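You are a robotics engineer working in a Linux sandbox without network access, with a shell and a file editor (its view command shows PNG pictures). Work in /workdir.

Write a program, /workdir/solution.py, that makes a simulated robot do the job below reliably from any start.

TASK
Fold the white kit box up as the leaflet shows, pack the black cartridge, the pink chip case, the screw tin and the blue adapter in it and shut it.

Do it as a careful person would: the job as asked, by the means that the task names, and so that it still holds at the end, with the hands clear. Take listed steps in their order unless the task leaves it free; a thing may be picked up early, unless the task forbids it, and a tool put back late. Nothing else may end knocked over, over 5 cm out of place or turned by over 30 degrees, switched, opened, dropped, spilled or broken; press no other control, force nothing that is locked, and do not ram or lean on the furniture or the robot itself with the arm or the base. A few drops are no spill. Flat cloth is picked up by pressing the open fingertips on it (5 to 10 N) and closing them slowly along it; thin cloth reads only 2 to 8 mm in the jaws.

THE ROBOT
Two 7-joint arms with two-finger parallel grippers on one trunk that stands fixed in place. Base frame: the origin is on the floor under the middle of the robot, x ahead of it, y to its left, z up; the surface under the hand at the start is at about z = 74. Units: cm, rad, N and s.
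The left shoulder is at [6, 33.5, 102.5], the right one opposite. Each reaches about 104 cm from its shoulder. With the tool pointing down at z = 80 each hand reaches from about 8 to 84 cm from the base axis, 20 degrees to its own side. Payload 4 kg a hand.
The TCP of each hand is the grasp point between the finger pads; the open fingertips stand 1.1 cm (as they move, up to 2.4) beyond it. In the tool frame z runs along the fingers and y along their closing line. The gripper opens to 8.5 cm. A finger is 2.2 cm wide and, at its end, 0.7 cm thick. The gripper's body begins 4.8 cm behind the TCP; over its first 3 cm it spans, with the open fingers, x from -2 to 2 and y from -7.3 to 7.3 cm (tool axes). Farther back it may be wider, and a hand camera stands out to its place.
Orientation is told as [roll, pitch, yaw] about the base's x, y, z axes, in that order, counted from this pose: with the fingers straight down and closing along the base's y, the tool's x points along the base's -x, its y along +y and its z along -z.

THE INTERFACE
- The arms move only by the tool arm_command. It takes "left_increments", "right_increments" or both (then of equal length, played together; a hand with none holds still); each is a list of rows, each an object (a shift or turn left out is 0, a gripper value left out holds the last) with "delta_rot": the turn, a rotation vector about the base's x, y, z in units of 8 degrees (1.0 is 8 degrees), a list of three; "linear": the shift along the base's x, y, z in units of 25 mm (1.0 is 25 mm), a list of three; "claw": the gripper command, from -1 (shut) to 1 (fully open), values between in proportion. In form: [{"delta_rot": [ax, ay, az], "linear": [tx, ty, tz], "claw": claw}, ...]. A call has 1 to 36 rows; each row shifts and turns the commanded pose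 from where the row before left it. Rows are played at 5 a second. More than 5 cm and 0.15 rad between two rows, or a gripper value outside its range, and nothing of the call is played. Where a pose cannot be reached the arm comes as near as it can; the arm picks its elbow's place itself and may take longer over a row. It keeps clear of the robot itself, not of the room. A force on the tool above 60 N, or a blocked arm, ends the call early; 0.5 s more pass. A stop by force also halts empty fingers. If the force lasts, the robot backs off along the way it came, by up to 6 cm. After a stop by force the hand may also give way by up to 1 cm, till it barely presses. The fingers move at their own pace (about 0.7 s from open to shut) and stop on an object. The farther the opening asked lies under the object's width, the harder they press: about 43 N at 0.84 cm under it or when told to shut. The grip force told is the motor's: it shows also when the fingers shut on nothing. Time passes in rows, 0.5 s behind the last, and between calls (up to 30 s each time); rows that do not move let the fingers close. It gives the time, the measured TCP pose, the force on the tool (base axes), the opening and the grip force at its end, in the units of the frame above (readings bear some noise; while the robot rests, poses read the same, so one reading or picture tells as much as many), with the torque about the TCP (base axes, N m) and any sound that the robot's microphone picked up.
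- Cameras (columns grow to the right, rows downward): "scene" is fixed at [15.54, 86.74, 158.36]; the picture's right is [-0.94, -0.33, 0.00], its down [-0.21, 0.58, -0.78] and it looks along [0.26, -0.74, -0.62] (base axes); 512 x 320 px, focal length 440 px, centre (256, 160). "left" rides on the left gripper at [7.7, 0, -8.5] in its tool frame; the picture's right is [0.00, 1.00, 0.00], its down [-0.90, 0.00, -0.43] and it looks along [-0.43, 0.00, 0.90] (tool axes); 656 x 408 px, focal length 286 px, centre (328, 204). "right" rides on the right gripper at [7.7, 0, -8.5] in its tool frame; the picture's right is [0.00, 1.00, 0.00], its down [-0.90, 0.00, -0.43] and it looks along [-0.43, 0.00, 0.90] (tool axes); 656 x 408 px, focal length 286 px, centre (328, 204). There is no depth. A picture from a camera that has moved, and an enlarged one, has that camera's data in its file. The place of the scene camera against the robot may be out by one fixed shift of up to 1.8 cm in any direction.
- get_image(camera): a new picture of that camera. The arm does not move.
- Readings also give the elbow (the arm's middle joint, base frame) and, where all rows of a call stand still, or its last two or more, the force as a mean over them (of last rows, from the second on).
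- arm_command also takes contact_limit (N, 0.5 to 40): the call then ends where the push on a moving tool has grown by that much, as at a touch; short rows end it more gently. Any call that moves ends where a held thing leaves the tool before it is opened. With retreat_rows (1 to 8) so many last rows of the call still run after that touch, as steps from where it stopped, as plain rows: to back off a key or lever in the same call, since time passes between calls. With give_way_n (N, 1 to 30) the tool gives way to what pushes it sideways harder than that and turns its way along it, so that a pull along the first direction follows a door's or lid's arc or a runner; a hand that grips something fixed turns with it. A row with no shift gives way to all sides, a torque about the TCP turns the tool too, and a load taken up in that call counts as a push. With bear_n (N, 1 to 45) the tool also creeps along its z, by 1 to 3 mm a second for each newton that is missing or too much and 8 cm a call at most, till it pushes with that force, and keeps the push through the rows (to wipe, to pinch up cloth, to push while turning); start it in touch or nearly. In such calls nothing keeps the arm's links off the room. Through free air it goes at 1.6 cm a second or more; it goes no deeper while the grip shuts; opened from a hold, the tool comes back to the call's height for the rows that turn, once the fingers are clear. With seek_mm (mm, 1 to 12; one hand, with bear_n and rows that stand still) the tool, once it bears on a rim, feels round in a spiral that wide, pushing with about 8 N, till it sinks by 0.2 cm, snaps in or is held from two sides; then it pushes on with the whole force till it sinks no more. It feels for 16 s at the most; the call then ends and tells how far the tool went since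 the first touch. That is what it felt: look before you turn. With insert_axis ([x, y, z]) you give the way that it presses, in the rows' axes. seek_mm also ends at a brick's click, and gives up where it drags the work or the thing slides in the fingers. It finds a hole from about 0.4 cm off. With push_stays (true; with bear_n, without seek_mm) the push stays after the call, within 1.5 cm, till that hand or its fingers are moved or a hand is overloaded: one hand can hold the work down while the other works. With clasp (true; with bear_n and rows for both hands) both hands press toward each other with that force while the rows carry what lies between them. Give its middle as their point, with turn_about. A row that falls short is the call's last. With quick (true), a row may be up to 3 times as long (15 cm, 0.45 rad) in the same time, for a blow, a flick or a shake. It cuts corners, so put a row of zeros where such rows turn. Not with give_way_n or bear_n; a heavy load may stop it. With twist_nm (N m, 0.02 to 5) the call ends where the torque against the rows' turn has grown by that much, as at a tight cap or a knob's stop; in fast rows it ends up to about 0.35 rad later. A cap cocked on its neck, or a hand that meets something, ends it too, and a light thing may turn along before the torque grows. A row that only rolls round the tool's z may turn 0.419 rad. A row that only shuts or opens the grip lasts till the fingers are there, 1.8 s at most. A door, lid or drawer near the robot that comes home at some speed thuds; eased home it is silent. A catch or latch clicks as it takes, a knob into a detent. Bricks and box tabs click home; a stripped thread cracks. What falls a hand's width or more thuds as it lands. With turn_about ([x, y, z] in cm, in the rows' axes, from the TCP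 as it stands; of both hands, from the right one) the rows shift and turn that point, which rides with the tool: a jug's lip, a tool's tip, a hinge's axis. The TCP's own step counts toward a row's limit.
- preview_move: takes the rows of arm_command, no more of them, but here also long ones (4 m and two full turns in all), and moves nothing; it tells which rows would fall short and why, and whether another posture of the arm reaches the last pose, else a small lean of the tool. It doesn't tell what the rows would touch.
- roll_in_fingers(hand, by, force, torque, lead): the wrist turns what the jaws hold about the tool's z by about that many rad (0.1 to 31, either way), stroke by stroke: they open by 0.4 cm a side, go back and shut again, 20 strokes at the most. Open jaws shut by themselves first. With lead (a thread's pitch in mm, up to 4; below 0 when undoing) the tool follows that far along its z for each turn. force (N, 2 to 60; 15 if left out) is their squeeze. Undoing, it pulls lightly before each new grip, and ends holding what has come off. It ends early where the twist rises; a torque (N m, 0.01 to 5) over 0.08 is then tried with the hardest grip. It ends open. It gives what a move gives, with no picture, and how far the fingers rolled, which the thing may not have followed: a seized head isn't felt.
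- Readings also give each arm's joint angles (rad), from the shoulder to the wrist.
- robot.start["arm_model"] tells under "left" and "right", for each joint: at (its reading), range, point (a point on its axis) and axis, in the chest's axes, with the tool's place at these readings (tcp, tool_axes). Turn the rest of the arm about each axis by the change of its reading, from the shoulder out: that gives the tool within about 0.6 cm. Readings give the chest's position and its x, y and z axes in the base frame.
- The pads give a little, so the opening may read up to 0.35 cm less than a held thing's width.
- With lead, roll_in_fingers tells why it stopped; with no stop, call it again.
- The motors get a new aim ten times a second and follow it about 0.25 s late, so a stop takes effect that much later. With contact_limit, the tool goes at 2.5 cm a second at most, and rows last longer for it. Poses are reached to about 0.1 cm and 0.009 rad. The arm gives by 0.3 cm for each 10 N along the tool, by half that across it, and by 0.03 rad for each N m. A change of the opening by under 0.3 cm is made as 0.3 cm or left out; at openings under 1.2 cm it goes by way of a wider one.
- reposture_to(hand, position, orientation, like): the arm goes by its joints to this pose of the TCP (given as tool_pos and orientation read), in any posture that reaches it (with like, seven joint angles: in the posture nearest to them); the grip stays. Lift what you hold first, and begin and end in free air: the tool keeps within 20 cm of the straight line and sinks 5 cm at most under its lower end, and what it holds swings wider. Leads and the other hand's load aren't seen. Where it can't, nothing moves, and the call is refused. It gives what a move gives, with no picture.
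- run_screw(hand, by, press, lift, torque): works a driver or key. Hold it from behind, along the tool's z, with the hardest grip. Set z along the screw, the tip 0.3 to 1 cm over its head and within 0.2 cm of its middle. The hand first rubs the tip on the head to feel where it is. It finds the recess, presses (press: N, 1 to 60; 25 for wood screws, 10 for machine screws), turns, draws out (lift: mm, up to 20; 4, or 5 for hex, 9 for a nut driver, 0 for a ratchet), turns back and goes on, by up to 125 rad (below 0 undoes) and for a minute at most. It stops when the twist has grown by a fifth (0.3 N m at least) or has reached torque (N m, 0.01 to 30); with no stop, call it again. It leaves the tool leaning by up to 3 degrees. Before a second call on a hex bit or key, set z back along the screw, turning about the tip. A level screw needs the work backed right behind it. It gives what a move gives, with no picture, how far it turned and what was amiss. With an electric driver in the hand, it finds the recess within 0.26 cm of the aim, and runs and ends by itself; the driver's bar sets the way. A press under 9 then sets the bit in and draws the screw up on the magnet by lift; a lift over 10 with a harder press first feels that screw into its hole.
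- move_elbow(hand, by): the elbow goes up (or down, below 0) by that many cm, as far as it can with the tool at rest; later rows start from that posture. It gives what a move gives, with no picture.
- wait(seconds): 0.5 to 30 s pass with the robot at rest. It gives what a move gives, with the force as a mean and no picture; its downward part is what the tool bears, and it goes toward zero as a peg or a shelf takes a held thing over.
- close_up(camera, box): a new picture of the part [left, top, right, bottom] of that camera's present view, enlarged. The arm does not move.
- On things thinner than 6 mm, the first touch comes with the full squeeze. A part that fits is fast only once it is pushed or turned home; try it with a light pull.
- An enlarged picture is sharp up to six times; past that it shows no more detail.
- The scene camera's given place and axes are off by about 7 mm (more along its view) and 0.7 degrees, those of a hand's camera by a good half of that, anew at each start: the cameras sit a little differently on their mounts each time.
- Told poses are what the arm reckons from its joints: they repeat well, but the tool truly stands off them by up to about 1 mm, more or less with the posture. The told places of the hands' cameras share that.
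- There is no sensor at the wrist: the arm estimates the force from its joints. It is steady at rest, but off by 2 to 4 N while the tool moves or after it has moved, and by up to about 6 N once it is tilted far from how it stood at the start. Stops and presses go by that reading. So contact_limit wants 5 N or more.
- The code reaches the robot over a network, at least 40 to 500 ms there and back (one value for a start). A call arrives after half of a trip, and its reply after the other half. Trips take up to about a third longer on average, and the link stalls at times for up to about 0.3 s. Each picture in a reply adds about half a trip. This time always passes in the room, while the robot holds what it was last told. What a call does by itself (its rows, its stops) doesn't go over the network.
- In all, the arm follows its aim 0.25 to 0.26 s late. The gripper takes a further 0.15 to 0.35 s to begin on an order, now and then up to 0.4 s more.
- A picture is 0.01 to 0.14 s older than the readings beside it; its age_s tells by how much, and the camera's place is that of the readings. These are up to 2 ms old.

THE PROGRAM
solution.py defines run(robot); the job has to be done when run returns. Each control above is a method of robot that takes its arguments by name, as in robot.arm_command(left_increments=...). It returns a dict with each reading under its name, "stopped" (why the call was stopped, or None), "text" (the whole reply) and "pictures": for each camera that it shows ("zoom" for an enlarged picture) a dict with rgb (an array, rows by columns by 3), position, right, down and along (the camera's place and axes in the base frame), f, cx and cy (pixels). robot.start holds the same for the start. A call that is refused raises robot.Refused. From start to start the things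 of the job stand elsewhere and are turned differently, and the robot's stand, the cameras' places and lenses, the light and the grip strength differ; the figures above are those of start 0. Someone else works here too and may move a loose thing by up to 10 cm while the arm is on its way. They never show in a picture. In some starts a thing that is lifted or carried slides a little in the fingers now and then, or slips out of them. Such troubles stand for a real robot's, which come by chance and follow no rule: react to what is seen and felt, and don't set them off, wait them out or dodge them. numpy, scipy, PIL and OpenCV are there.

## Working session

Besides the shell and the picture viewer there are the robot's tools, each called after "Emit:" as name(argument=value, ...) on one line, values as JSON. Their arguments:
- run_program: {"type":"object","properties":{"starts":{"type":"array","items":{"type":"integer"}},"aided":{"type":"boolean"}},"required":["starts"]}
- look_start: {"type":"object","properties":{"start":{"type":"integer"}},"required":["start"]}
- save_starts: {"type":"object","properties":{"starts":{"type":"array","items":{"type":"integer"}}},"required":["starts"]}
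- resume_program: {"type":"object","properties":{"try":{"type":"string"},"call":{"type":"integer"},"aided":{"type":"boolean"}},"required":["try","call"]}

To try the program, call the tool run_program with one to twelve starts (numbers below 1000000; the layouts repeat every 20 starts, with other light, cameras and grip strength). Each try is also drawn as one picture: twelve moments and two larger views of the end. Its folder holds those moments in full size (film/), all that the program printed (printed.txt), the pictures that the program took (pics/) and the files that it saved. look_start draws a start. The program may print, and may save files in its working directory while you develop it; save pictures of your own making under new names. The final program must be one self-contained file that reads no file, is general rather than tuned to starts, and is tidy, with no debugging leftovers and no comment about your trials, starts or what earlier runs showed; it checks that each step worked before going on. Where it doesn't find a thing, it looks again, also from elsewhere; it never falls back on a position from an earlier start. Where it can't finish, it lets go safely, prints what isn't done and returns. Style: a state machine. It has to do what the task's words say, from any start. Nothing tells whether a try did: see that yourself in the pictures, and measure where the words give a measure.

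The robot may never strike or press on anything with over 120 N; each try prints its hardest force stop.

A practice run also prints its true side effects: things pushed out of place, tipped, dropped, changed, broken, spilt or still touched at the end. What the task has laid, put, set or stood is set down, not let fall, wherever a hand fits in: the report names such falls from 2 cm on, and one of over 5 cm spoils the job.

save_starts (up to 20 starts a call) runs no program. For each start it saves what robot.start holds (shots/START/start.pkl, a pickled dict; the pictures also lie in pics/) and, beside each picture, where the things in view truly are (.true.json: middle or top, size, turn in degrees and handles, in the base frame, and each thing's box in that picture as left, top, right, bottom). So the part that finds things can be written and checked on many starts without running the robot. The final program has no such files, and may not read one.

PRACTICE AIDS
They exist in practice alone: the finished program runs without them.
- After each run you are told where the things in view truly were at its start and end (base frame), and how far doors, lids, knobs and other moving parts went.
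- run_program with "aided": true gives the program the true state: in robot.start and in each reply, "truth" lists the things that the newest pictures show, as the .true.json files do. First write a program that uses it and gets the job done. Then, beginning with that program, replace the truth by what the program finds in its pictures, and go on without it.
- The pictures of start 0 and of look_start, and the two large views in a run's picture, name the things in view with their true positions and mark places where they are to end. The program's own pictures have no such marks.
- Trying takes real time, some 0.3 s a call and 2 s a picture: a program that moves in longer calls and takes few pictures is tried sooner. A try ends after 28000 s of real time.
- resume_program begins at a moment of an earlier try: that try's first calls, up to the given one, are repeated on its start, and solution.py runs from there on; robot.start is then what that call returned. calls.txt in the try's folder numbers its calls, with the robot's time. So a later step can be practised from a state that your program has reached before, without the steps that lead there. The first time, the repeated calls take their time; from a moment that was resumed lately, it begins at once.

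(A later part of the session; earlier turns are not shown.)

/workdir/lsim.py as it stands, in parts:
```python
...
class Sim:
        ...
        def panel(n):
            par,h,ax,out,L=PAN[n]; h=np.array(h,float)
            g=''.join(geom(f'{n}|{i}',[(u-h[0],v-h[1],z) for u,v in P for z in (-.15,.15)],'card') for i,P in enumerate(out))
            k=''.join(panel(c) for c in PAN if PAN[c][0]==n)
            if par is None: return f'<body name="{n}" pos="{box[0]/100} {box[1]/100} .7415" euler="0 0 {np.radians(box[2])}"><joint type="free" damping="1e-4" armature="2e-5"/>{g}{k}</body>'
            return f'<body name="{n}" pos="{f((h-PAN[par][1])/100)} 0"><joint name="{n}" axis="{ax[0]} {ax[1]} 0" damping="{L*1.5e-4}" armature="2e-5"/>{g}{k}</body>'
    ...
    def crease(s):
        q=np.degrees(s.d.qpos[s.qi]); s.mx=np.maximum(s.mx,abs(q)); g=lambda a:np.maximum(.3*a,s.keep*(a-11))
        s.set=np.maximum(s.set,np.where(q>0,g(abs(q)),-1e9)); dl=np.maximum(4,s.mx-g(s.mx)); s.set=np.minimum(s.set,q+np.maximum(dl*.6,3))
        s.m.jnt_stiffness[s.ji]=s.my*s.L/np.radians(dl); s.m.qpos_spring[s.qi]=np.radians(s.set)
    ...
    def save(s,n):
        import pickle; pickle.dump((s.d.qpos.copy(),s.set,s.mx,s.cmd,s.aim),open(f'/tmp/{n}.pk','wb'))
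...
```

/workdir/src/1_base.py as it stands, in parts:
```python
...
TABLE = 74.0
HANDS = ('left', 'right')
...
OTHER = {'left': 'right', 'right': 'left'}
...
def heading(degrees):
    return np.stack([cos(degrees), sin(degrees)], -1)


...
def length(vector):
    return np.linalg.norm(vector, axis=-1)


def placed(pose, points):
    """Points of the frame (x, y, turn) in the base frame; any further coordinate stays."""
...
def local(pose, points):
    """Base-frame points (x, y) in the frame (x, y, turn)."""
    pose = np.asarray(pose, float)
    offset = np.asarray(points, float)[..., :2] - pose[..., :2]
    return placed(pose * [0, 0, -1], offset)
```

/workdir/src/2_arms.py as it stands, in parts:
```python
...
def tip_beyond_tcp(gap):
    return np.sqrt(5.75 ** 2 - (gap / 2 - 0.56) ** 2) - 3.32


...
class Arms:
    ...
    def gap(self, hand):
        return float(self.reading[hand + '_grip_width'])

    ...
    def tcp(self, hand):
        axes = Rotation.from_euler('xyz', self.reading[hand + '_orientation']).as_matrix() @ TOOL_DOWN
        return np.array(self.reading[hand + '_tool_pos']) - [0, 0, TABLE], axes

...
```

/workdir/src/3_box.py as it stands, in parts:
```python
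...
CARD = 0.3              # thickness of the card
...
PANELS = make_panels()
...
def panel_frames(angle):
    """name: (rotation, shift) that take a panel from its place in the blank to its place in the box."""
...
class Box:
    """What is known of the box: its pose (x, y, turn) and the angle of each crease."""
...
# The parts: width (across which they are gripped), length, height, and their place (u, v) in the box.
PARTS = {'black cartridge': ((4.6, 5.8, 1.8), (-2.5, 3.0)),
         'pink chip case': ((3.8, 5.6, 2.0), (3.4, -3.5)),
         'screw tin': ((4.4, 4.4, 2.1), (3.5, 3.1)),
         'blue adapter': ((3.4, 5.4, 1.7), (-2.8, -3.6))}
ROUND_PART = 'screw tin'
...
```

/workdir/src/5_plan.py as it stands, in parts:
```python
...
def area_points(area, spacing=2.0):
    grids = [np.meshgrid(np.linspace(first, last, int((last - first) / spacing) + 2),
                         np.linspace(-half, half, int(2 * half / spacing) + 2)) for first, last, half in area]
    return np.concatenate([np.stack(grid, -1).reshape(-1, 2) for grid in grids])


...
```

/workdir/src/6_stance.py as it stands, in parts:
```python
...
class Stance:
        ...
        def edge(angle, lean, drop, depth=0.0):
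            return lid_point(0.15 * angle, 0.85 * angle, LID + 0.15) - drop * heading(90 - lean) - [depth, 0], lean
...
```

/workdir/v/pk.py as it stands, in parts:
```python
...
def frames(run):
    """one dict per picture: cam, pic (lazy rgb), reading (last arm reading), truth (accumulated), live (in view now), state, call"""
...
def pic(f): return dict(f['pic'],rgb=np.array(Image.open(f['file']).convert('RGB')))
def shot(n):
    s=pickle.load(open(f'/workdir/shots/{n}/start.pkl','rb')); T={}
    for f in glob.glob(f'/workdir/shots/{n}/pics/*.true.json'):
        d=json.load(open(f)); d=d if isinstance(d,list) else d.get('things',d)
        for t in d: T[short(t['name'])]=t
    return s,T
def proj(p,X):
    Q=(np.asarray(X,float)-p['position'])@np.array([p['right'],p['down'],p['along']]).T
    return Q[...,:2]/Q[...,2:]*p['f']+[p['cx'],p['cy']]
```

```bash
cd /workdir && cat > src/4_eyes.py <<'E'
# -------------------------------------------------------------------------------------- seeing

WOOD = (0.26, -0.40)    # usual log(red / green) and log(blue / green) of the table top
COLOURS = ('wood', 'pale', 'pink', 'red', 'blue')
# A part's top: half its length and width, its colour, and the same for its label.
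TOPS = {'black cartridge': ((2.9, 2.3), None, (1.75, 1.95), 'red'),
        'pink chip case': ((2.8, 1.9), 'pink', (1.15, 1.57), 'pale'),
        'screw tin': ((2.1, 2.1), 'pale', (0.9, 1.5), 'pale'),
        'blue adapter': ((2.1, 1.68), 'blue', (1.12, 1.37), 'pale')}


def ramp(value, zero, one):
    return np.clip((value - zero) / (one - zero), 0, 1)


def blurred(image, sigma):
    return cv2.GaussianBlur(image, (0, 0), sigma)


def unit(vector):
    return vector / np.maximum(length(vector), 1e-9)[..., None]


def turned_left(vector):
    return np.stack([-vector[..., 1], vector[..., 0]], -1)


def doubled(direction):
    """A unit vector at twice its angle, which is the same for a line's two directions."""
    x, y = direction[..., 0], direction[..., 1]
    return np.stack([x * x - y * y, 2 * x * y], -1)


def sample(image, pixels):
    """The image's values at these (column, row) places; zero outside."""
    flat = pixels.reshape(-1, 2).astype(np.float32)
    grid = np.concatenate([flat, np.zeros((1000 - len(flat) % 1000, 2), np.float32)]).reshape(-1, 1000, 2)
    values = cv2.remap(image, grid, None, cv2.INTER_LINEAR)
    return values.reshape((-1,) + image.shape[2:])[:len(flat)].reshape(pixels.shape[:-1] + image.shape[2:])


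def colour_slopes(shades):
    """How the colours change along the columns and along the rows."""
    return [cv2.Sobel(shades, cv2.CV_32F, *order, scale=1 / 8) for order in ((1, 0), (0, 1))]


def edge_energy(shades):
    """For each pixel the doubled direction across its edge, times the edge's energy, and that energy."""
    x, y = colour_slopes(shades)
    return np.dstack([(x * x - y * y).sum(2), (2 * x * y).sum(2), (x * x + y * y).sum(2)])


def edge_field(energy, sigma, faint=0.018):
    """The doubled direction across the strongest edge within about `sigma` pixels; near zero without one."""
    near = blurred(energy, sigma)
    return near[..., :2] / (near[..., 2:] + faint ** 2 * (0.35 + 0.65 / sigma))


def within(outline, points):
    """Whether points lie inside a convex outline."""
    corners = np.array(outline, float)
    normals = turned_left(np.roll(corners, -1, 0) - corners)
    sides = points @ normals.T - np.sum(corners * normals, 1)
    return np.all(sides > 0, -1) | np.all(sides < 0, -1)


def edge_marks(outline, spacing):
    """Points spread over the sides of an outline, and each side's direction."""
    points, directions = [], []
    for start, end in zip(np.array(outline, float), np.roll(outline, -1, 0)):
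        count = int(np.ceil(length(end - start) / spacing))
        points += [start + (end - start) * (k + 0.5) / count for k in range(count)]
        directions += [unit(end - start)] * count
    return np.array(points), np.array(directions)


def make_box_marks():
    """Points on both faces of all cut edges and creases: panel, place and direction in the blank, whether on a crease."""
    marks = []
    for index, (name, (parent, _, _, outline)) in enumerate(PANELS.items()):
        for point, direction in zip(*edge_marks(outline, 0.9)):
            inward = turned_left(direction) * (1 if within(outline, point + 0.01 * turned_left(direction)) else -1)
            beyond = [other for other, panel in PANELS.items() if within(panel[3], point - 0.03 * inward)]
            if beyond in ([], [parent]):
                marks += [(index, [*(point + face * inward * len(beyond)), face], [*direction, 0], bool(beyond))
                          for face in (CARD / 2, -CARD / 2)]
    return [np.array(column) for column in zip(*marks)]


MARK_PANEL, MARK_PLACE, MARK_DIRECTION, MARK_ON_CREASE = make_box_marks()


def box_marks(pose, angle):
    """Where the marks on the box's edges are in the base frame, and their directions."""
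    turns, shifts = (np.array(column)[MARK_PANEL] for column in zip(*panel_frames(angle).values()))
    return (placed(pose, np.einsum('nij,nj->ni', turns, MARK_PLACE) + shifts),
            placed(np.multiply(pose, [0, 0, 1]), np.einsum('nij,nj->ni', turns, MARK_DIRECTION)))


def hidden_by_box(pose, angle, eye, points):
    """Whether a panel lies between these points and the eye."""
    points, eye = np.c_[local(pose, points), points[:, 2]], np.r_[local(pose, eye), eye[2]]
    hidden = np.zeros(len(points), bool)
    for name, (turn, shift) in panel_frames(angle).items():
        start, ray = (points - shift) @ turn, (eye - points) @ turn
        share = (np.array([[0.1], [-0.1]]) - start[:, 2]) / (ray[:, 2] + 1e-9)
        hidden |= np.any((share > 0) & (share < 1) & within(PANELS[name][3], start[:, :2] + share[..., None] * ray[:, :2]), 0)
    return hidden


def part_marks(name, pose, floor=0.0):
    """Points round a part's top and round its label in the base frame, and their directions."""
    top, _, label, _ = TOPS[name]
    corners = np.array([(1, 1), (-1, 1), (-1, -1), (1, -1)])
    outlines = [top * (heading(np.arange(0, 360, 10.0)) if name == ROUND_PART else corners), label * corners]
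    points, directions = (np.concatenate(column) for column in zip(*[edge_marks(outline, 0.45) for outline in outlines]))
    return (placed(pose, np.c_[points, np.full(len(points), floor + PARTS[name][0][2])]),
            placed(np.multiply(pose, [0, 0, 1]), np.c_[directions, np.zeros(len(points))]))


def hand_solids(arms, hand, holding):
    """Corner points of convex solids that together cover a hand and what it holds."""
    half, tip = arms.gap(hand) / 2, tip_beyond_tcp(arms.gap(hand))
    point, axes = arms.tcp(hand)
    solids = [[(x * wide, side * y, z) for x in (-1, 1) for wide, y, z in section] for side in (-1, 1) for section in (
        [(1.5, half - 0.35, tip + 0.35), (1.5, half + 1.1, tip + 0.35), (1.5, half - 0.35, tip - 4.2), (1.2, half + 1.7, tip - 0.6),
         (1.2, half + 1.7, tip - 4.2)],
        [(1.8, half - 0.2, tip - 3.7), (1.8, half + 3.2, tip - 3.6), (2.2, 0.3, -7.5), (1.8, 7.6, -6.5)])]
    solids += [[(x, y, z) for x in (-3.3, 3.3) for y in (-half, half) for z in (tip - 2, tip + 1)]] * holding
    return [point + np.array(solid) @ axes.T for solid in solids]


class View:
    """A picture from a hand's camera, with what is read from it."""

    def __init__(self, hand, picture, mount, wood):
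        self.hand, self.mount = hand, mount
        self.eye = np.array(picture['position']) - [0, 0, TABLE]
        self.axes = np.array([picture['right'], picture['down'], picture['along']])
        self.focus, self.centre = picture['f'], np.array([picture['cx'], picture['cy']]) - 0.5
        red, green, blue = np.moveaxis(np.log(blurred(picture['rgb'].astype(np.float32), 0.7) + 8), 2, 0)
        self.tint = blurred(np.dstack([red - green, blue - green]), 0.7)
        light = (red + green + blue) / 3
        self.shades = np.dstack([np.log(np.exp(light) + 25), 1.2 * self.tint])
        self.energy = edge_energy(self.shades)
        self.fields = {}
        self.clear = np.zeros(light.shape, np.float32)
        self.clear[4:-4, 4:-4] = 1
        self.light = light - np.percentile(light, 70)
        self.balance(wood)

    def balance(self, wood):
        """Sort the pixels by their colour, as compared with the table's."""
        a, b = np.moveaxis(self.tint - np.float32(wood), 2, 0)
        self.colours = dict(zip(COLOURS, (
            ramp(np.abs(a), 0.15, 0.09) * ramp(np.abs(b), 0.19, 0.12) * ramp(self.light, -1.5, -1.2),
            ramp(b, 0.06, 0.14) * ramp(b, 0.58, 0.5) * ramp(a, 0, -0.06) * ramp(a, -0.46, -0.38) * ramp(self.light, -1.0, -0.7),
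            ramp(b, 0.1, 0.18) * ramp(a + b, 0.18, 0.28) * ramp(a, -0.16, -0.08) * ramp(self.light, -1.2, -0.9),
            ramp(a, 0.14, 0.26) * ramp(a - b, -0.1, 0.05),
            ramp(b, 0.45, 0.55))))

    def in_camera(self, points):
        turn = Rotation.from_rotvec(np.radians(self.mount[3:])).as_matrix()
        return ((points - self.eye) @ self.axes.T - self.mount[:3]) @ turn

    def project(self, points):
        seen = self.in_camera(points)
        return self.centre + self.focus * seen[..., :2] / np.maximum(seen[..., 2:], 0.05)

    def blank_out(self, solids):
        for corners in solids:
            if self.in_camera(corners)[:, 2].min() > 0.5:
                cv2.fillConvexPoly(self.clear, cv2.convexHull(self.project(corners).astype(np.int32)), 0)

    def shows(self, points):
        return (sample(self.clear, self.project(points)) > 0.99) & (self.in_camera(points)[..., 2] > 3)

    def normals(self, points, directions):
        return unit(turned_left(self.project(points + 0.05 * directions) - self.project(points)))

    def evidence(self, points, directions, sigma):
        """Near 1 where the picture has an edge of this direction within about `sigma` pixels, else near 0."""
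        if sigma not in self.fields:
            self.fields[sigma] = edge_field(self.energy, sigma) * self.clear[..., None]
        field = sample(self.fields[sigma], self.project(points))
        agreement = np.sum(field * doubled(self.normals(points, directions)), -1)
        return np.maximum(agreement, 0) ** 2

    def nearest_edges(self, points, directions, reach):
        """For each point the normal in the picture, the pixel of the best edge within `reach`, and how clear it is."""
        pixels, normals = self.project(points), self.normals(points, directions)
        steps = np.arange(-2 * reach - 1, 2 * reach + 1.1, 0.5)
        energy = sample(self.energy, pixels[:, None] + steps[:, None] * normals[:, None])
        across = np.sqrt(np.maximum(np.sum(energy[..., :2] * doubled(normals)[:, None], -1), 0))
        before, middle, after = across[:, :-2], across[:, 1:-1], across[:, 2:]
        merit = (middle >= np.maximum(before, after)) * middle / (middle + 0.03) * np.exp(-0.5 * (steps[1:-1] / reach) ** 2)
        best = np.arange(len(points)), merit.argmax(1)
        between = 0.25 * (after - before)[best] / np.maximum((2 * middle - before - after)[best], 1e-6)
        found = pixels + (steps[1:-1][best[1]] + np.clip(between, -0.25, 0.25))[:, None] * normals
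        return normals, found, (merit[best] > 0) * ramp(middle[best], 0.008, 0.035)


def fit_edges(views, marks, visible, values, spread, reaches):
    """Adjust `values` until the marks lie on the pictures' edges; each stays within about its `spread` unless they show otherwise.

    `marks(values)` gives points and directions, and `visible(values, view)` tells which of them a view shows.
    """
    start, values = np.array(values, float), np.array(values, float)
    for reach in reaches:
        points, directions = marks(values)
        shown = [visible(values, view) for view in views]
        edges = [view.nearest_edges(points[chosen], directions[chosen], reach) for view, chosen in zip(views, shown)]

        def misses(trial):
            moved = marks(trial)[0]
            return np.concatenate([np.sum((view.project(moved[chosen]) - found) * normals, -1)
                                   for view, chosen, (normals, found, _) in zip(views, shown, edges)])
        slopes = np.transpose([misses(values + nudge) for nudge in 0.01 * np.eye(len(values))])
        miss = misses(values)
        slopes = (slopes - miss[:, None]) / 0.01
        step = np.zeros(len(values))
        for _ in range(4):
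            weight = 0.3 * np.concatenate([edge[2] for edge in edges]) / (1 + ((miss + slopes @ step) / (0.5 * reach)) ** 2) ** 2
            step = -np.linalg.solve((slopes.T * weight) @ slopes + np.diag(1 / np.square(spread)),
                                    slopes.T @ (weight * miss) + (values - start) / np.square(spread))
        values += step
    marks(values)
    return values

E
cat > v/ev.py <<'E'
import sys; sys.path.insert(0,'/workdir/v'); sys.path.insert(0,'/workdir')
from pk import *
import glob
exec(''.join(open(f).read() for f in sorted(glob.glob('/workdir/src/[1-7]_*.py'))))
np.set_printoptions(precision=2,suppress=True,linewidth=220)
class FakeArms(Arms):
    def __init__(s,reading): s.reading=reading
def tbox(T):
    b=Box(); t=T['box']; b.pose=np.array([*t['centre'][:2],t['yaw']+90.])
    for n in PANELS:
        if n in T: b.angle[n]=T[n]['now']
    return b
E
python3 - <<'E'
exec(open('/workdir/v/ev.py').read())
F=frames('038_start7'); ims=[]
for i in (5,11,13,24,31,33,34,57,63,64,69,83):
    f=F[i]; p=pic(f); v=View(f['cam'],p,np.zeros(6),WOOD); A=FakeArms(f['reading']); v.blank_out(hand_solids(A,f['cam'],i==69))
    b=tbox(f['truth']); P,D=box_marks(b.pose,b.angle); ang=np.array(list(b.angle.values()))
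    ok=v.shows(P)&~hidden_by_box(b.pose,b.angle,v.eye,P)&(~MARK_ON_CREASE|(ang[MARK_PANEL]>25))
    im=p['rgb'].copy(); im[v.clear==0,2]=140
    for q in v.project(P[ok]): cv2.circle(im,tuple(np.round(q).astype(int)),1,(0,0,255),-1)
    ims.append(im)
Image.fromarray(np.vstack([np.hstack(ims[k:k+3]) for k in range(0,12,3)])).save('v/a.png'); print(len(P))
E
```

```text
858
```

View /workdir/v/a.png

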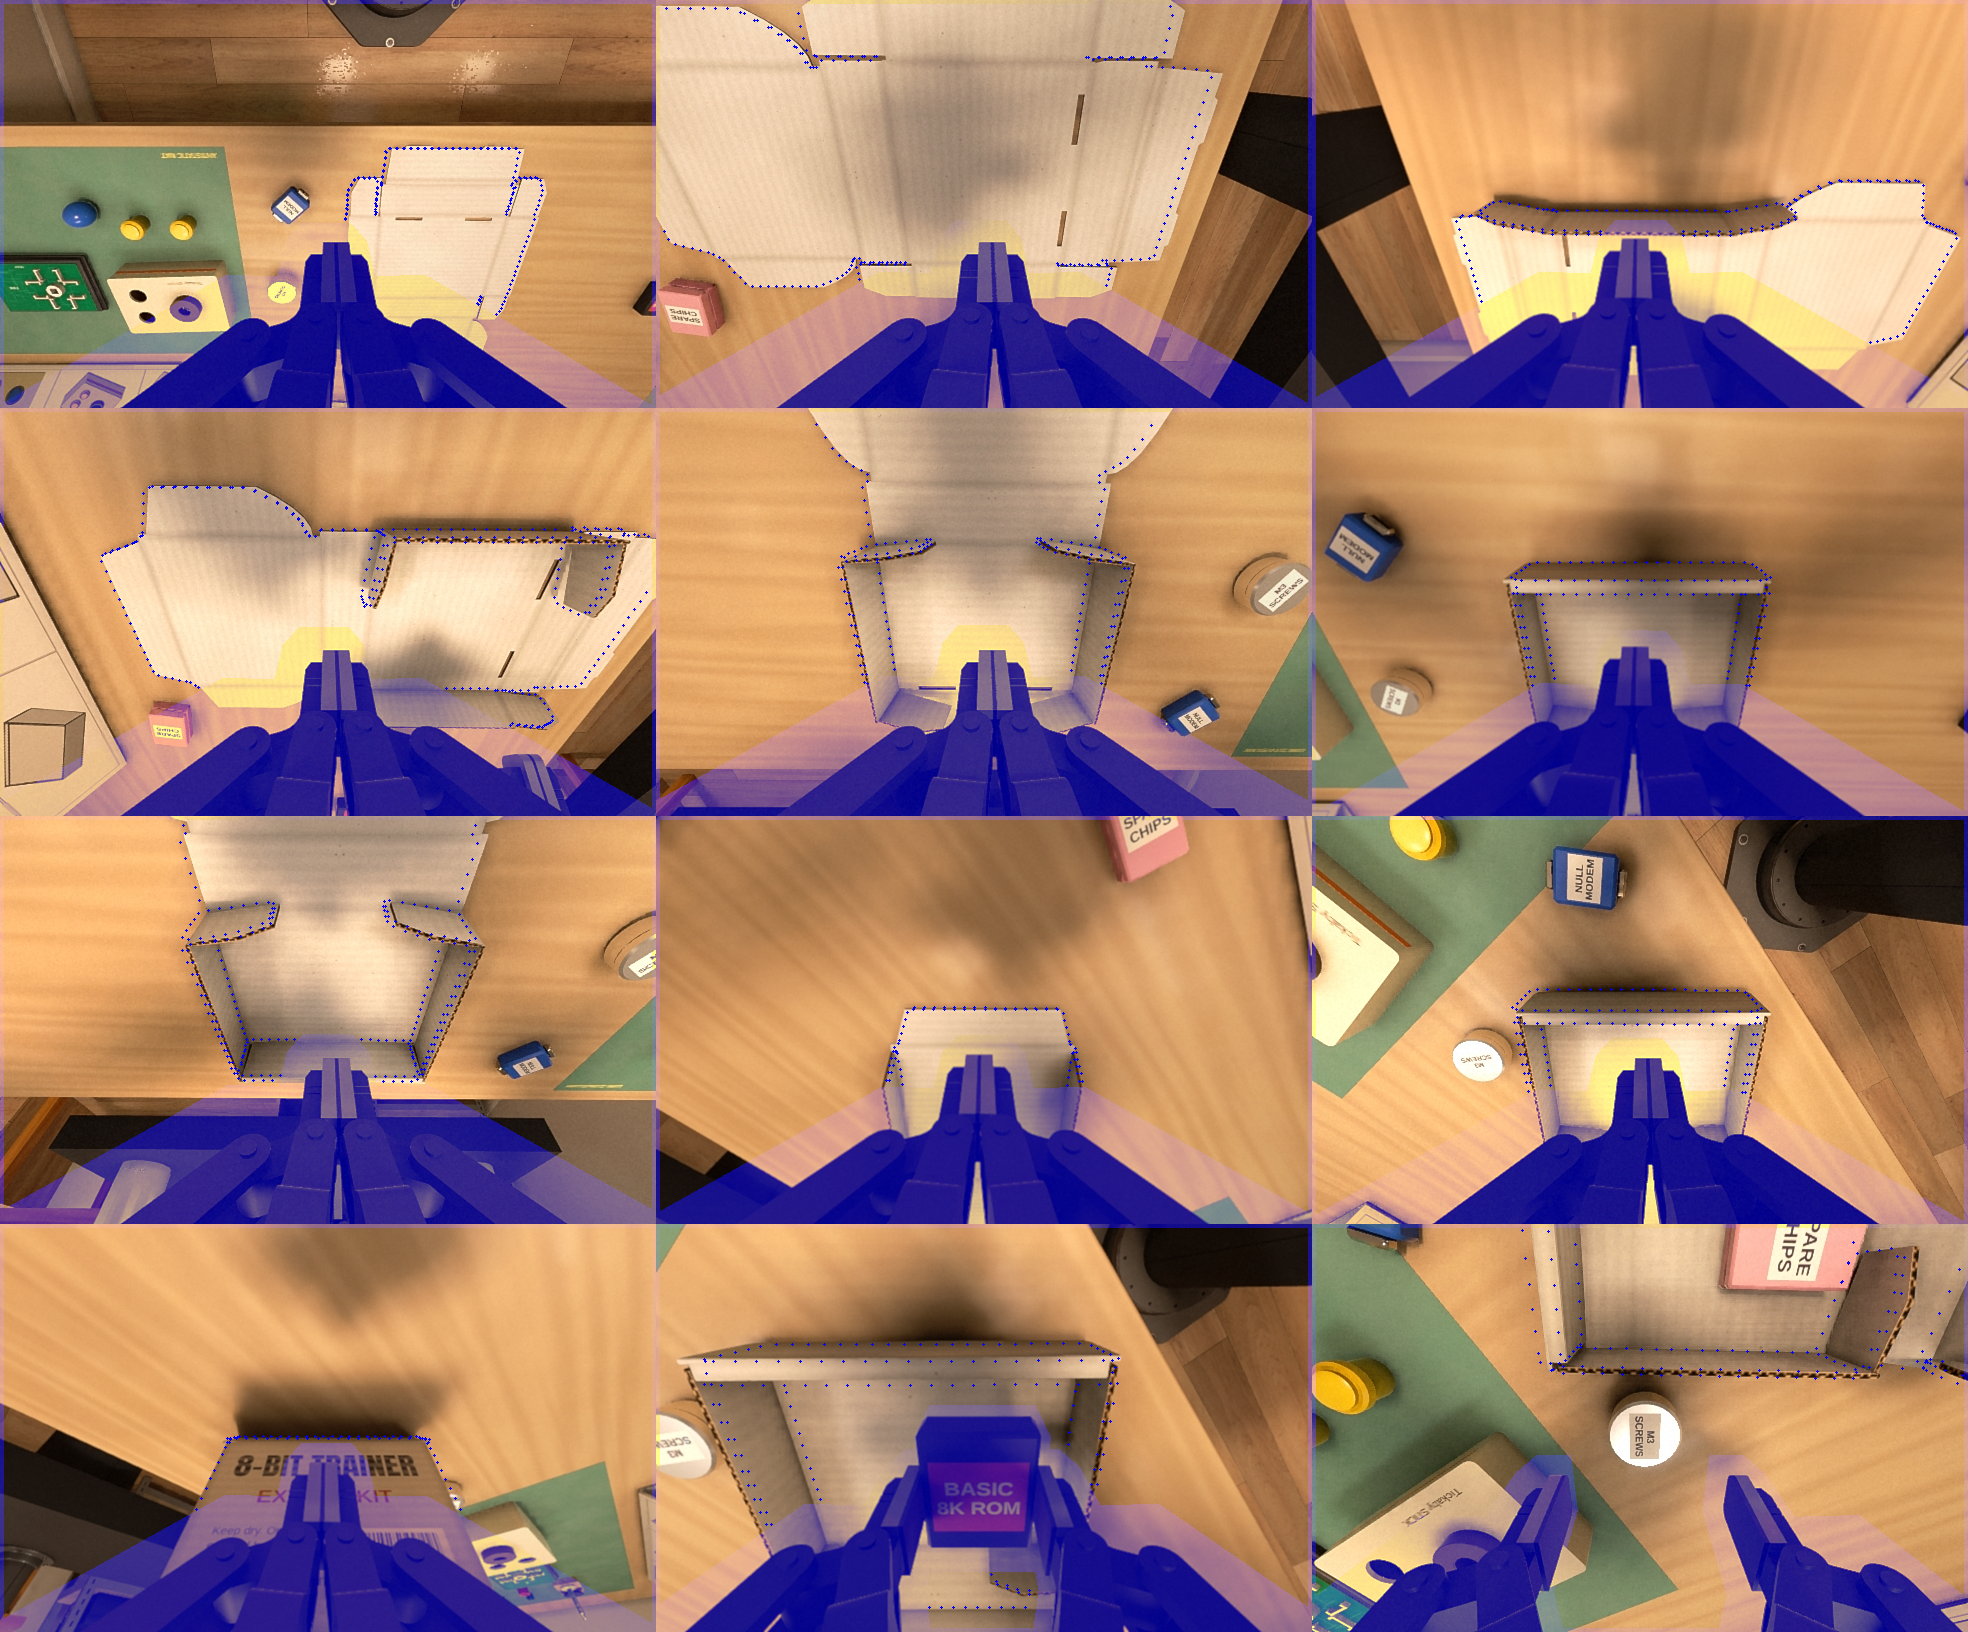

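```bash
cd /workdir && python3 - <<'E'
p='src/4_eyes.py'; s=open(p).read()
s=s.replace("[(1.8, half - 0.2, tip - 3.7), (1.8, half + 3.2, tip - 3.6), (2.2, 0.3, -7.5), (1.8, 7.6, -6.5)])]","[(1.5, half - 0.2, tip - 3.9), (1.5, half + 3.1, tip - 4.2), (2.2, 0.3, -7.5), (1.6, 6.8, -7.0)])]")
s=s.replace('''    def blank_out(self, solids):
        for corners in solids:
            if self.in_camera(corners)[:, 2].min() > 0.5:
                cv2.fillConvexPoly(self.clear, cv2.convexHull(self.project(corners).astype(np.int32)), 0)
''','''    def clear_of(self, solids):
        """The part of the picture that these solids leave free."""
        clear = self.clear.copy()
        for corners in solids:
            if self.in_camera(corners)[:, 2].min() > 0.5:
                cv2.fillConvexPoly(clear, cv2.convexHull(self.project(corners).astype(np.int32)), 0)
        return clear
''')
s=s.replace('''    return [point + np.array(solid) @ axes.T for solid in solids]
''','''    if not own:
        solids += [[(x, y, z) for x in (-5, 10.5) for y in (-4.8, 4.8) for z in (-7.5, -34)]]
    return [point + np.array(solid) @ axes.T for solid in solids]
''').replace("def hand_solids(arms, hand, holding):","def hand_solids(arms, hand, own, holding):")
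s+='''
class Map:
    """What the views show at one height over a part of the table, as seen from above."""

    def __init__(self, views, middle, half_size, cell, height, solids=()):
        steps = [np.arange(-half, half, cell) + centre for centre, half in zip(middle, half_size)]
        self.cell, self.points = cell, np.stack(np.meshgrid(*steps, indexing='ij'), -1)
        points = np.dstack([self.points, np.full(self.points.shape[:2], height)])
        total, weight = np.zeros(points.shape[:2] + (len(COLOURS) + 3,), np.float32), np.zeros(points.shape[:2], np.float32)
        for view in views:
            pixels, ray = view.project(points), view.eye - points
            seen = (sample(view.clear_of(solids), pixels) > 0.99) & (view.in_camera(points)[..., 2] > 3)
            share = cv2.erode(seen.astype(np.float32), np.ones((3, 3))) * (ray[..., 2] / length(ray)) ** 3 / ray[..., 2]
            energy = edge_energy(blurred(sample(view.shades, pixels), 0.7))
            layers = [sample(view.colours[colour], pixels) for colour in COLOURS]
            total += share[..., None] * np.dstack(layers + [edge_field(energy, 1.3, 0.025)[..., ::-1] * [1, -1],
                                                            ramp(np.sqrt(blurred(energy[..., 2], 1.0)), 0.02, 0.06)])
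            weight += share
        self.layers = dict(zip(COLOURS + ('skew edge', 'straight edge', 'busy'),
                               np.moveaxis(total / np.maximum(weight, 1e-9)[..., None], 2, 0)))
        self.layers['seen'] = (weight > 0).astype(np.float32)

    def mean(self, layer, offsets, factors=1.0):
        """For each cell the mean of a layer over these offsets from it."""
        cells = np.round(offsets[:, :2] / self.cell).astype(int)
        size = np.abs(cells).max()
        kernel = np.zeros((2 * size + 1,) * 2, np.float32)
        np.add.at(kernel, tuple((cells + size).T), factors)
        return cv2.filter2D(self.layers[layer], -1, kernel / len(cells), borderType=cv2.BORDER_CONSTANT)

    def mean_edge(self, offsets, directions):
        straight, skew = doubled(turned_left(directions[:, :2])).T
        return self.mean('straight edge', offsets, straight) + self.mean('skew edge', offsets, skew)

    def best(self, score, turns):
        """The pose (x, y, turn) at which `score(turn)`, a value for each cell, is highest, and that value."""
        scores = np.array([score(np.array([0, 0, turn])) for turn in turns])
        turn, *cell = np.unravel_index(scores.argmax(), scores.shape)
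        return np.r_[self.points[tuple(cell)], turns[turn]], scores.max()

    def find_blank(self):
        outline, directions = (column[~MARK_ON_CREASE] for column in box_marks((0, 0, 0), Box().angle))
        spots = area_points([(-20, 32, 16)], 1.0)
        inside = np.any([within(panel[3], spots) for panel in PANELS.values()], 0)
        return self.best(lambda pose: self.mean('pale', placed(pose, spots[inside])) - self.mean('wood', placed(pose, spots[inside]))
                         + 0.3 * self.mean('wood', placed(pose, spots[~inside]))
                         + self.mean_edge(placed(pose, outline), placed(pose, directions)), np.arange(-180, 180, 4.0))

    def find_part(self, name):
        top, colour, label, label_colour = TOPS[name]
        spots = area_points([(-top[0], top[0], top[1])], 0.2)
        on_label = np.all(np.abs(spots) < np.subtract(label, 0.15), 1)
        on_top = np.any(np.abs(spots) > np.add(label, 0.15), 1) & np.all(np.abs(spots) < np.subtract(top, 0.1), 1)
        on_top &= (name != ROUND_PART) | (length(spots) < top[0] - 0.1)

        def score(pose):
            zones = [(label_colour, on_label), ('busy', on_label)] + [(colour, on_top)] * bool(colour)
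            likeness = np.prod([ramp(self.mean(layer, placed(pose, spots[zone])), 0.1, 0.7) for layer, zone in zones], 0)
            return likeness * self.mean_edge(*part_marks(name, pose))
        return self.best(score, np.arange(0, 180, 15.0))

'''
open(p,'w').write(s)
E
python3 - <<'E'
exec(open('/workdir/v/ev.py').read())
import time
def mk(c,p,reading,mount=None,holding=False):
    v=View(c,p,np.zeros(6) if mount is None else mount,WOOD); A=FakeArms(reading); v.clear=v.clear_of(hand_solids(A,c,True,holding)+hand_solids(A,OTHER[c],False,False)); return v
for n in range(20):
    s,T=shot(n); t0=time.time()
    V=[mk(c,s['pictures'][c],s) for c in HANDS]
    M=Map(V,(55,0),(50,55),0.6,0.3); pose,sc=M.find_blank(); b=tbox(T); o=f'{n} {pose-b.pose} {sc:.2f} {time.time()-t0:.1f}s'
    for v in V:
      M=Map([v],(55,0),(40,55),0.2,2.0); o+=' |'
      for k in PARTS:
        p,sc=M.find_part(k); d=length(p[:2]-T[k]['centre'][:2]) if k in T else 99
        o+=f' {k[:3]} {sc:.2f}'+('' if d<1.2 else '!' if k in T and v.shows(np.array([T[k]['centre']])-[0,0,73])[0] else 'x')
    print(o,f'{time.time()-t0:.1f}s')
E
```

```text
0 [ 0.2  0.7 -2. ] 1.24 1.1s | bla 0.70 pin 0.78 scr 0.29x blu 0.11x | bla 0.12x pin 0.76 scr 0.82 blu 0.71 5.1s
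1 [-0.5  0.3 -1. ] 1.51 1.0s | bla 0.65 pin 0.71 scr 0.25 blu 0.16x | bla 0.71 pin 0.26 scr 0.77 blu 0.68 5.3s
2 [ 0.4 -0.3  0. ] 1.32 1.1s | bla 0.74 pin 0.72 scr 0.26x blu 0.07x | bla 0.01x pin 0.00x scr 0.77 blu 0.07x 5.5s
3 [-0.5  0.2  1. ] 1.25 1.0s | bla 0.73 pin 0.74 scr 0.76! blu 0.05x | bla 0.00x pin -0.00x scr 0.75 blu 0.55 5.2s
4 [ 0.2  0.5 -2. ] 1.43 1.0s | bla 0.65 pin 0.70 scr 0.76 blu 0.00x | bla 0.60 pin 0.70 scr 0.82 blu 0.71 5.2s
5 [ 0.8 -0.2  1. ] 1.62 1.0s | bla 0.73 pin 0.70 scr 0.72 blu 0.67 | bla 0.08x pin 0.68! scr 0.79 blu 0.73 5.1s
6 [ 0.5  0.1 -2. ] 1.62 1.1s | bla 0.67 pin 0.75 scr 0.74 blu 0.09x | bla 0.62 pin 0.74 scr 0.57 blu 0.67 5.3s
7 [-0.1 -0.1  0. ] 1.55 1.0s | bla 0.68 pin 0.70 scr 0.26x blu 0.07x | bla 0.00x pin 0.02x scr 0.77 blu 0.72 5.3s
8 [ 0.  -0.8  0. ] 1.59 1.0s | bla 0.77 pin 0.72 scr 0.31x blu 0.11x | bla 0.45x pin 0.64 scr 0.76 blu 0.68 5.2s
9 [0.1 0.6 0. ] 1.50 1.1s | bla 0.76 pin 0.75 scr 0.73! blu 0.06x | bla 0.00x pin 0.00x scr 0.77 blu 0.03x 5.4s
10 [ 0.1 -0.6  0. ] 1.36 1.1s | bla 0.76 pin 0.75 scr 0.25x blu 0.05x | bla 0.12x pin 0.74 scr 0.60 blu 0.73 5.3s
11 [-0.3  0.   0. ] 1.50 1.1s | bla 0.70 pin 0.28 scr 0.52x blu 0.68 | bla 0.14! pin 0.00x scr 0.38x blu 0.62 5.1s
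12 [ 0.1 -0.3  1. ] 1.26 1.0s | bla 0.71! pin 0.70 scr 0.46x blu 0.64! | bla 0.73 pin 0.76 scr 0.80 blu 0.71 5.0s
13 [ 0.2 -0.2  1. ] 1.61 1.0s | bla 0.73 pin 0.66 scr 0.42x blu 0.66 | bla 0.38 pin 0.65 scr 0.74 blu 0.74 5.1s
14 [ 0.5 -0.1 -1. ] 1.73 1.0s | bla 0.67 pin 0.69 scr 0.64 blu 0.60 | bla 0.69 pin 0.01x scr 0.62x blu 0.62 5.0s
15 [-0.4  0.3 -1. ] 1.20 1.0s | bla 0.74 pin 0.76 scr 0.27x blu 0.09x | bla -0.00x pin 0.00x scr 0.79 blu 0.67 5.0s
16 [ 0.6 -0.5  0. ] 1.51 1.1s | bla 0.58 pin 0.71 scr 0.29! blu 0.63 | bla 0.00x pin 0.00x scr 0.73 blu 0.66 5.1s
17 [ 0.6 -0.3  1. ] 1.50 1.2s | bla 0.72 pin -0.00x scr 0.75 blu 0.32 | bla 0.32 pin 0.04x scr 0.78 blu 0.65 5.2s
18 [ 0.   0.4 -1. ] 1.59 1.0s | bla 0.73 pin 0.75 scr 0.35x blu 0.67 | bla 0.00x pin 0.00x scr 0.59x blu 0.70 4.9s
19 [-0.1  0.1  0. ] 1.12 1.0s | bla 0.69 pin 0.72 scr 0.32x blu 0.09! | bla 0.10 pin 0.06x scr 0.56x blu 0.72 5.0s
```

```bash
cd /workdir; ls; wc -l src/*; cat build; cat src/1_base.py src/2_arms.py
```

```text
__pycache__
build
e.py
e_tuck.py
lsim.py
maps.py
mk
mont.py
pics
prim.py
rect.py
runs
shots
solution.py
src
start0
v
xlib.py
   65 src/1_base.py
  190 src/2_arms.py
  131 src/3_box.py
  295 src/4_eyes.py
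  211 src/5_plan.py
  214 src/6_stance.py
  307 src/7_job.py
   62 src/dev.py
   30 src/stub.py
 1505 total
#!/bin/bash
# ./build final | stub | dev  [extra file]
cd /workdir
case $1 in
 final) cat src/[1-7]_*.py > solution.py;;
 stub) (cat src/[1-35-7]_*.py; echo "VERBOSE=${V:-0}; STOP=None"; cat src/stub.py src/dev.py $2) > solution.py;;
 dev) (cat src/[1-7]_*.py; echo "VERBOSE=${V:-0}; STOP=None"; cat src/dev.py $2) > solution.py;;
esac
python3 -m py_compile solution.py && python3 -c "import solution"
"""Fold the flat kit box, pack its four parts and shut it.

Lengths are in cm, angles in degrees, heights above the table. The box frame has its origin
in the middle of the box's floor, u toward the lid and v to the left of that.

A hand's pose is (x, y, z, azimuth, lean, gap): where its fingertips are, the direction in which
its camera stands out, how far its body leans that way, and how far the fingers are open.
"""
from itertools import product

import cv2
import numpy as np
from scipy.spatial.transform import Rotation

TABLE = 74.0
HANDS = ('left', 'right')
SIDE = {'left': 1, 'right': -1}
OTHER = {'left': 'right', 'right': 'left'}


class Trouble(Exception):
    """A step did not go as it should."""


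def sin(degrees):
    return np.sin(np.radians(degrees))


def cos(degrees):
    return np.cos(np.radians(degrees))


def heading(degrees):
    return np.stack([cos(degrees), sin(degrees)], -1)


def bearing(vector):
    return np.degrees(np.arctan2(vector[..., 1], vector[..., 0]))


def wrap(degrees, period=360):
    return (degrees + period / 2) % period - period / 2


def length(vector):
    return np.linalg.norm(vector, axis=-1)


def placed(pose, points):
    """Points of the frame (x, y, turn) in the base frame; any further coordinate stays."""
    pose, points = np.asarray(pose, float), np.asarray(points, float)
    c, s = cos(pose[..., 2]), sin(pose[..., 2])
    u, v = points[..., 0], points[..., 1]
    x, y = pose[..., 0] + c * u - s * v, pose[..., 1] + s * u + c * v
    rest = [np.broadcast_to(points[..., k], x.shape) for k in range(2, points.shape[-1])]
    return np.stack([x, y] + rest, -1)


def local(pose, points):
    """Base-frame points (x, y) in the frame (x, y, turn)."""
    pose = np.asarray(pose, float)
    offset = np.asarray(points, float)[..., :2] - pose[..., :2]
    return placed(pose * [0, 0, -1], offset)


# ------------------------------------------------------------------------------------ the arms

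FINGER = 1.1            # half the width of a finger
FULL_GAP = 8.5
TIP_TO_WRIST = 33.35
UPPER_ARM, FOREARM = 42.1, 31.4
SHOULDER = {hand: np.array([6.0, 33.5 * SIDE[hand], 102.5 - TABLE]) for hand in HANDS}
TOOL_DOWN = np.diag([-1.0, 1.0, -1.0])


def tool_axes(azimuth, lean):
    c, s, cl, sl = cos(azimuth), sin(azimuth), cos(lean), sin(lean)
    return np.array([[cl * c, s, -sl * c], [cl * s, -c, -sl * s], [-sl, 0.0, -cl]])


def tip_beyond_tcp(gap):
    return np.sqrt(5.75 ** 2 - (gap / 2 - 0.56) ** 2) - 3.32


def tool_up(pose):
    azimuth, lean = pose[..., 3], pose[..., 4]
    return np.stack([sin(lean) * cos(azimuth), sin(lean) * sin(azimuth), cos(lean)], -1)


def wrist_of(pose):
    return pose[..., :3] + TIP_TO_WRIST * tool_up(pose)


def elbow_of(hand, pose):
    """Where the elbow settles for a pose: above the line to the wrist and a little outward."""
    span = wrist_of(pose) - SHOULDER[hand]
    distance = length(span)[..., None]
    along = span / distance
    foot = np.minimum((distance ** 2 + UPPER_ARM ** 2 - FOREARM ** 2) / (2 * distance), UPPER_ARM)
    out = np.array([0.0, 0.3 * SIDE[hand], 1.0])
    out = out - (along @ out)[..., None] * along
    return SHOULDER[hand] + foot * along + np.sqrt(UPPER_ARM ** 2 - foot ** 2) * out / length(out)[..., None]


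def strain(hand, pose):
    """0 for a pose that the arm takes with ease; it grows as the arm nears its limits."""
    wrist = wrist_of(pose)
    distance = length(wrist - SHOULDER[hand])
    forearm = elbow_of(hand, pose) - wrist
    bend = np.degrees(np.arccos(np.clip(np.sum(forearm * tool_up(pose), -1) / length(forearm), -1, 1)))
    excess = [distance - 69.5, 27.5 - distance, (bend - 106) / 3, 15 - length(wrist[..., :2])]
    return np.maximum(excess, 0).sum(0)


def roll_room(hand, pose):
    """How far the hand is from the end of its roll, where its camera points at the elbow."""
    return np.abs(wrap(pose[..., 3] - bearing(elbow_of(hand, pose) - wrist_of(pose))))


def altered(pose, **values):
    pose = np.array(pose, float)
    for key, value in values.items():
        pose[('x', 'y', 'z', 'azimuth', 'lean', 'gap').index(key)] = value
    return pose


class Arms:
    """Moves the fingertips along straight lines and keeps track of what has been commanded."""

    def __init__(self, robot):
        self.robot = robot
        self.reading = robot.start
        self.pose, self.sent = {}, {}
        self.clicks = 0
        for hand in HANDS:
            self.adopt_reading(hand, min(self.gap(hand), FULL_GAP))

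    def gap(self, hand):
        return float(self.reading[hand + '_grip_width'])

    def force(self, hand):
        return np.array(self.reading[hand + '_force'], float)

    def tcp(self, hand):
        axes = Rotation.from_euler('xyz', self.reading[hand + '_orientation']).as_matrix() @ TOOL_DOWN
        return np.array(self.reading[hand + '_tool_pos']) - [0, 0, TABLE], axes

    def tip(self, hand):
        point, axes = self.tcp(hand)
        return point + axes[:, 2] * tip_beyond_tcp(self.gap(hand))

    def adopt_reading(self, hand, gap):
        point, axes = self.sent[hand] = self.tcp(hand)
        azimuth = np.degrees(np.arctan2(axes[0, 1], -axes[1, 1]))
        lean = np.degrees(np.arcsin(-axes[2, 0]))
        self.pose[hand] = np.r_[point + axes[:, 2] * tip_beyond_tcp(gap), azimuth, lean, gap]

    def row_to(self, hand, pose):
        axes = tool_axes(pose[3], pose[4])
        point = pose[:3] - axes[:, 2] * tip_beyond_tcp(pose[5])
        last_point, last_axes = self.sent[hand]
        self.pose[hand], self.sent[hand] = pose, (point, axes)
        turn = np.degrees(Rotation.from_matrix(axes @ last_axes.T).as_rotvec())
        return {'linear': ((point - last_point) / 2.5).tolist(), 'delta_rot': (turn / 8).tolist(),
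                'claw': float(np.clip(2 * pose[5] / FULL_GAP - 1, -1, 1))}

    def move(self, paths, step=3.0, dwell=0.0, touch=None, turn=8.0, exact=True):
        """Lead each hand through its list of poses, by `step` cm and `turn` degrees a row.

        The lists are played together. With `touch` (N) the move ends at a contact and returns True.
        Unless it has to be `exact`, a hand may fall short of a pose.
        """
        last = {hand: self.pose[hand] for hand in paths}
        track = []
        for index in range(max(len(path) for path in paths.values())):
            change = {}
            for hand, path in paths.items():
                change[hand] = np.array(path[min(index, len(path) - 1)], float) - last[hand]
                change[hand][3] = wrap(change[hand][3])
            count = max(max(length(c[:3]) / step, length(c[3:5]) / turn, 1) for c in change.values())
            count = int(np.ceil(count - 1e-6))
            track += [{hand: last[hand] + change[hand] * k / count for hand in paths} for k in range(1, count + 1)]
            last = track[-1]
        track += [last] * int(round(5 * dwell))
        options = {'contact_limit': touch} if touch else {}
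        for first in range(0, len(track), 36):
            rows = {hand + '_increments': [self.row_to(hand, poses[hand]) for poses in track[first:first + 36]]
                    for hand in paths}
            if self.play(rows, options, exact):
                return True
        return False

    def play(self, rows, options, exact):
        hands = [hand for hand in HANDS if hand + '_increments' in rows]
        try:
            self.reading = self.robot.arm_command(**rows, **options)
        except self.robot.Refused as refusal:
            for hand in hands:
                self.adopt_reading(hand, self.pose[hand][5])
            raise Trouble(f'a move was refused ({refusal})')
        text, stopped = self.reading['text'], self.reading['stopped']
        self.clicks += sum(line.count('click') for line in text.splitlines() if line.startswith('heard'))
        short = [hand for hand in hands if f'{hand} hand out of reach' in text]
        for hand in hands if stopped else short:
            self.adopt_reading(hand, self.pose[hand][5])
        if short and exact:
            raise Trouble(f'the {short[0]} hand could not reach its pose')
        if stopped and not options:
            raise Trouble(f'a move was stopped ({stopped})')
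        return bool(stopped)

    def set_gap(self, hand, gap):
        self.move({hand: [altered(self.pose[hand], gap=gap)]}, dwell=0.8)

    def lift(self, height, hands=HANDS):
        low = [hand for hand in hands if self.pose[hand][2] < height - 0.1]
        if low:
            self.move({hand: [altered(self.pose[hand], z=height)] for hand in low}, step=3.0, exact=False)

    def roll_to(self, hand, goal):
        """The turn that brings the hand to a pose without passing the end of its last joint."""
        elbow = np.array(self.reading[hand + '_elbow']) - [0, 0, TABLE]
        now = self.pose[hand]
        swing = wrap(bearing(elbow_of(hand, goal) - wrist_of(goal)) - bearing(elbow - wrist_of(now)))
        joint = np.degrees(self.reading[hand + '_joint angles'][6])
        turn = wrap(goal[3] - now[3])
        ahead = joint - SIDE[hand] * (turn - swing)
        return turn - SIDE[hand] * (wrap(ahead - 12) + 12 - ahead)

    def travel(self, goals, height, middle):
        """Bring the hands over to new poses at a safe height, turning them on their own sides.

        `middle` is the y that divides these sides. A hand without a goal waits on its side.
        """
        self.lift(height)
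        paths = {}
        for hand in HANDS:
            now, side = self.pose[hand], SIDE[hand]
            goal = np.array(goals.get(hand, now), float)
            aside = side * middle + 22 if hand in goals else max(side * middle, side * goals[OTHER[hand]][1]) + 30
            turn = self.roll_to(hand, goal)
            start, end = (np.array([np.clip(pose[0], 36, 56), side * max(aside, side * pose[1]), max(pose[2], height),
                                    now[3] + share * turn, 0, goal[5]]) for pose, share in ((now, 0), (goal, 1)))
            if hand in goals and abs(turn) < 20 and length(goal[:2] - now[:2]) < 8:
                paths[hand] = [goal]
            else:
                paths[hand] = [start + (end - start) * share for share in (0, 1 / 3, 2 / 3, 1)]
                paths[hand] += [goal] * (hand in goals)
        self.move(paths, step=4.4, dwell=0.2, exact=False)
        for hand in HANDS:
            if length(self.tcp(hand)[0] - self.sent[hand][0]) > 0.15:
                self.adopt_reading(hand, self.pose[hand][5])
        if any(length(self.pose[hand][:3] - goals[hand][:3]) > 1 for hand in goals):
            self.move({hand: [goals[hand]] for hand in goals}, dwell=0.2)
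```

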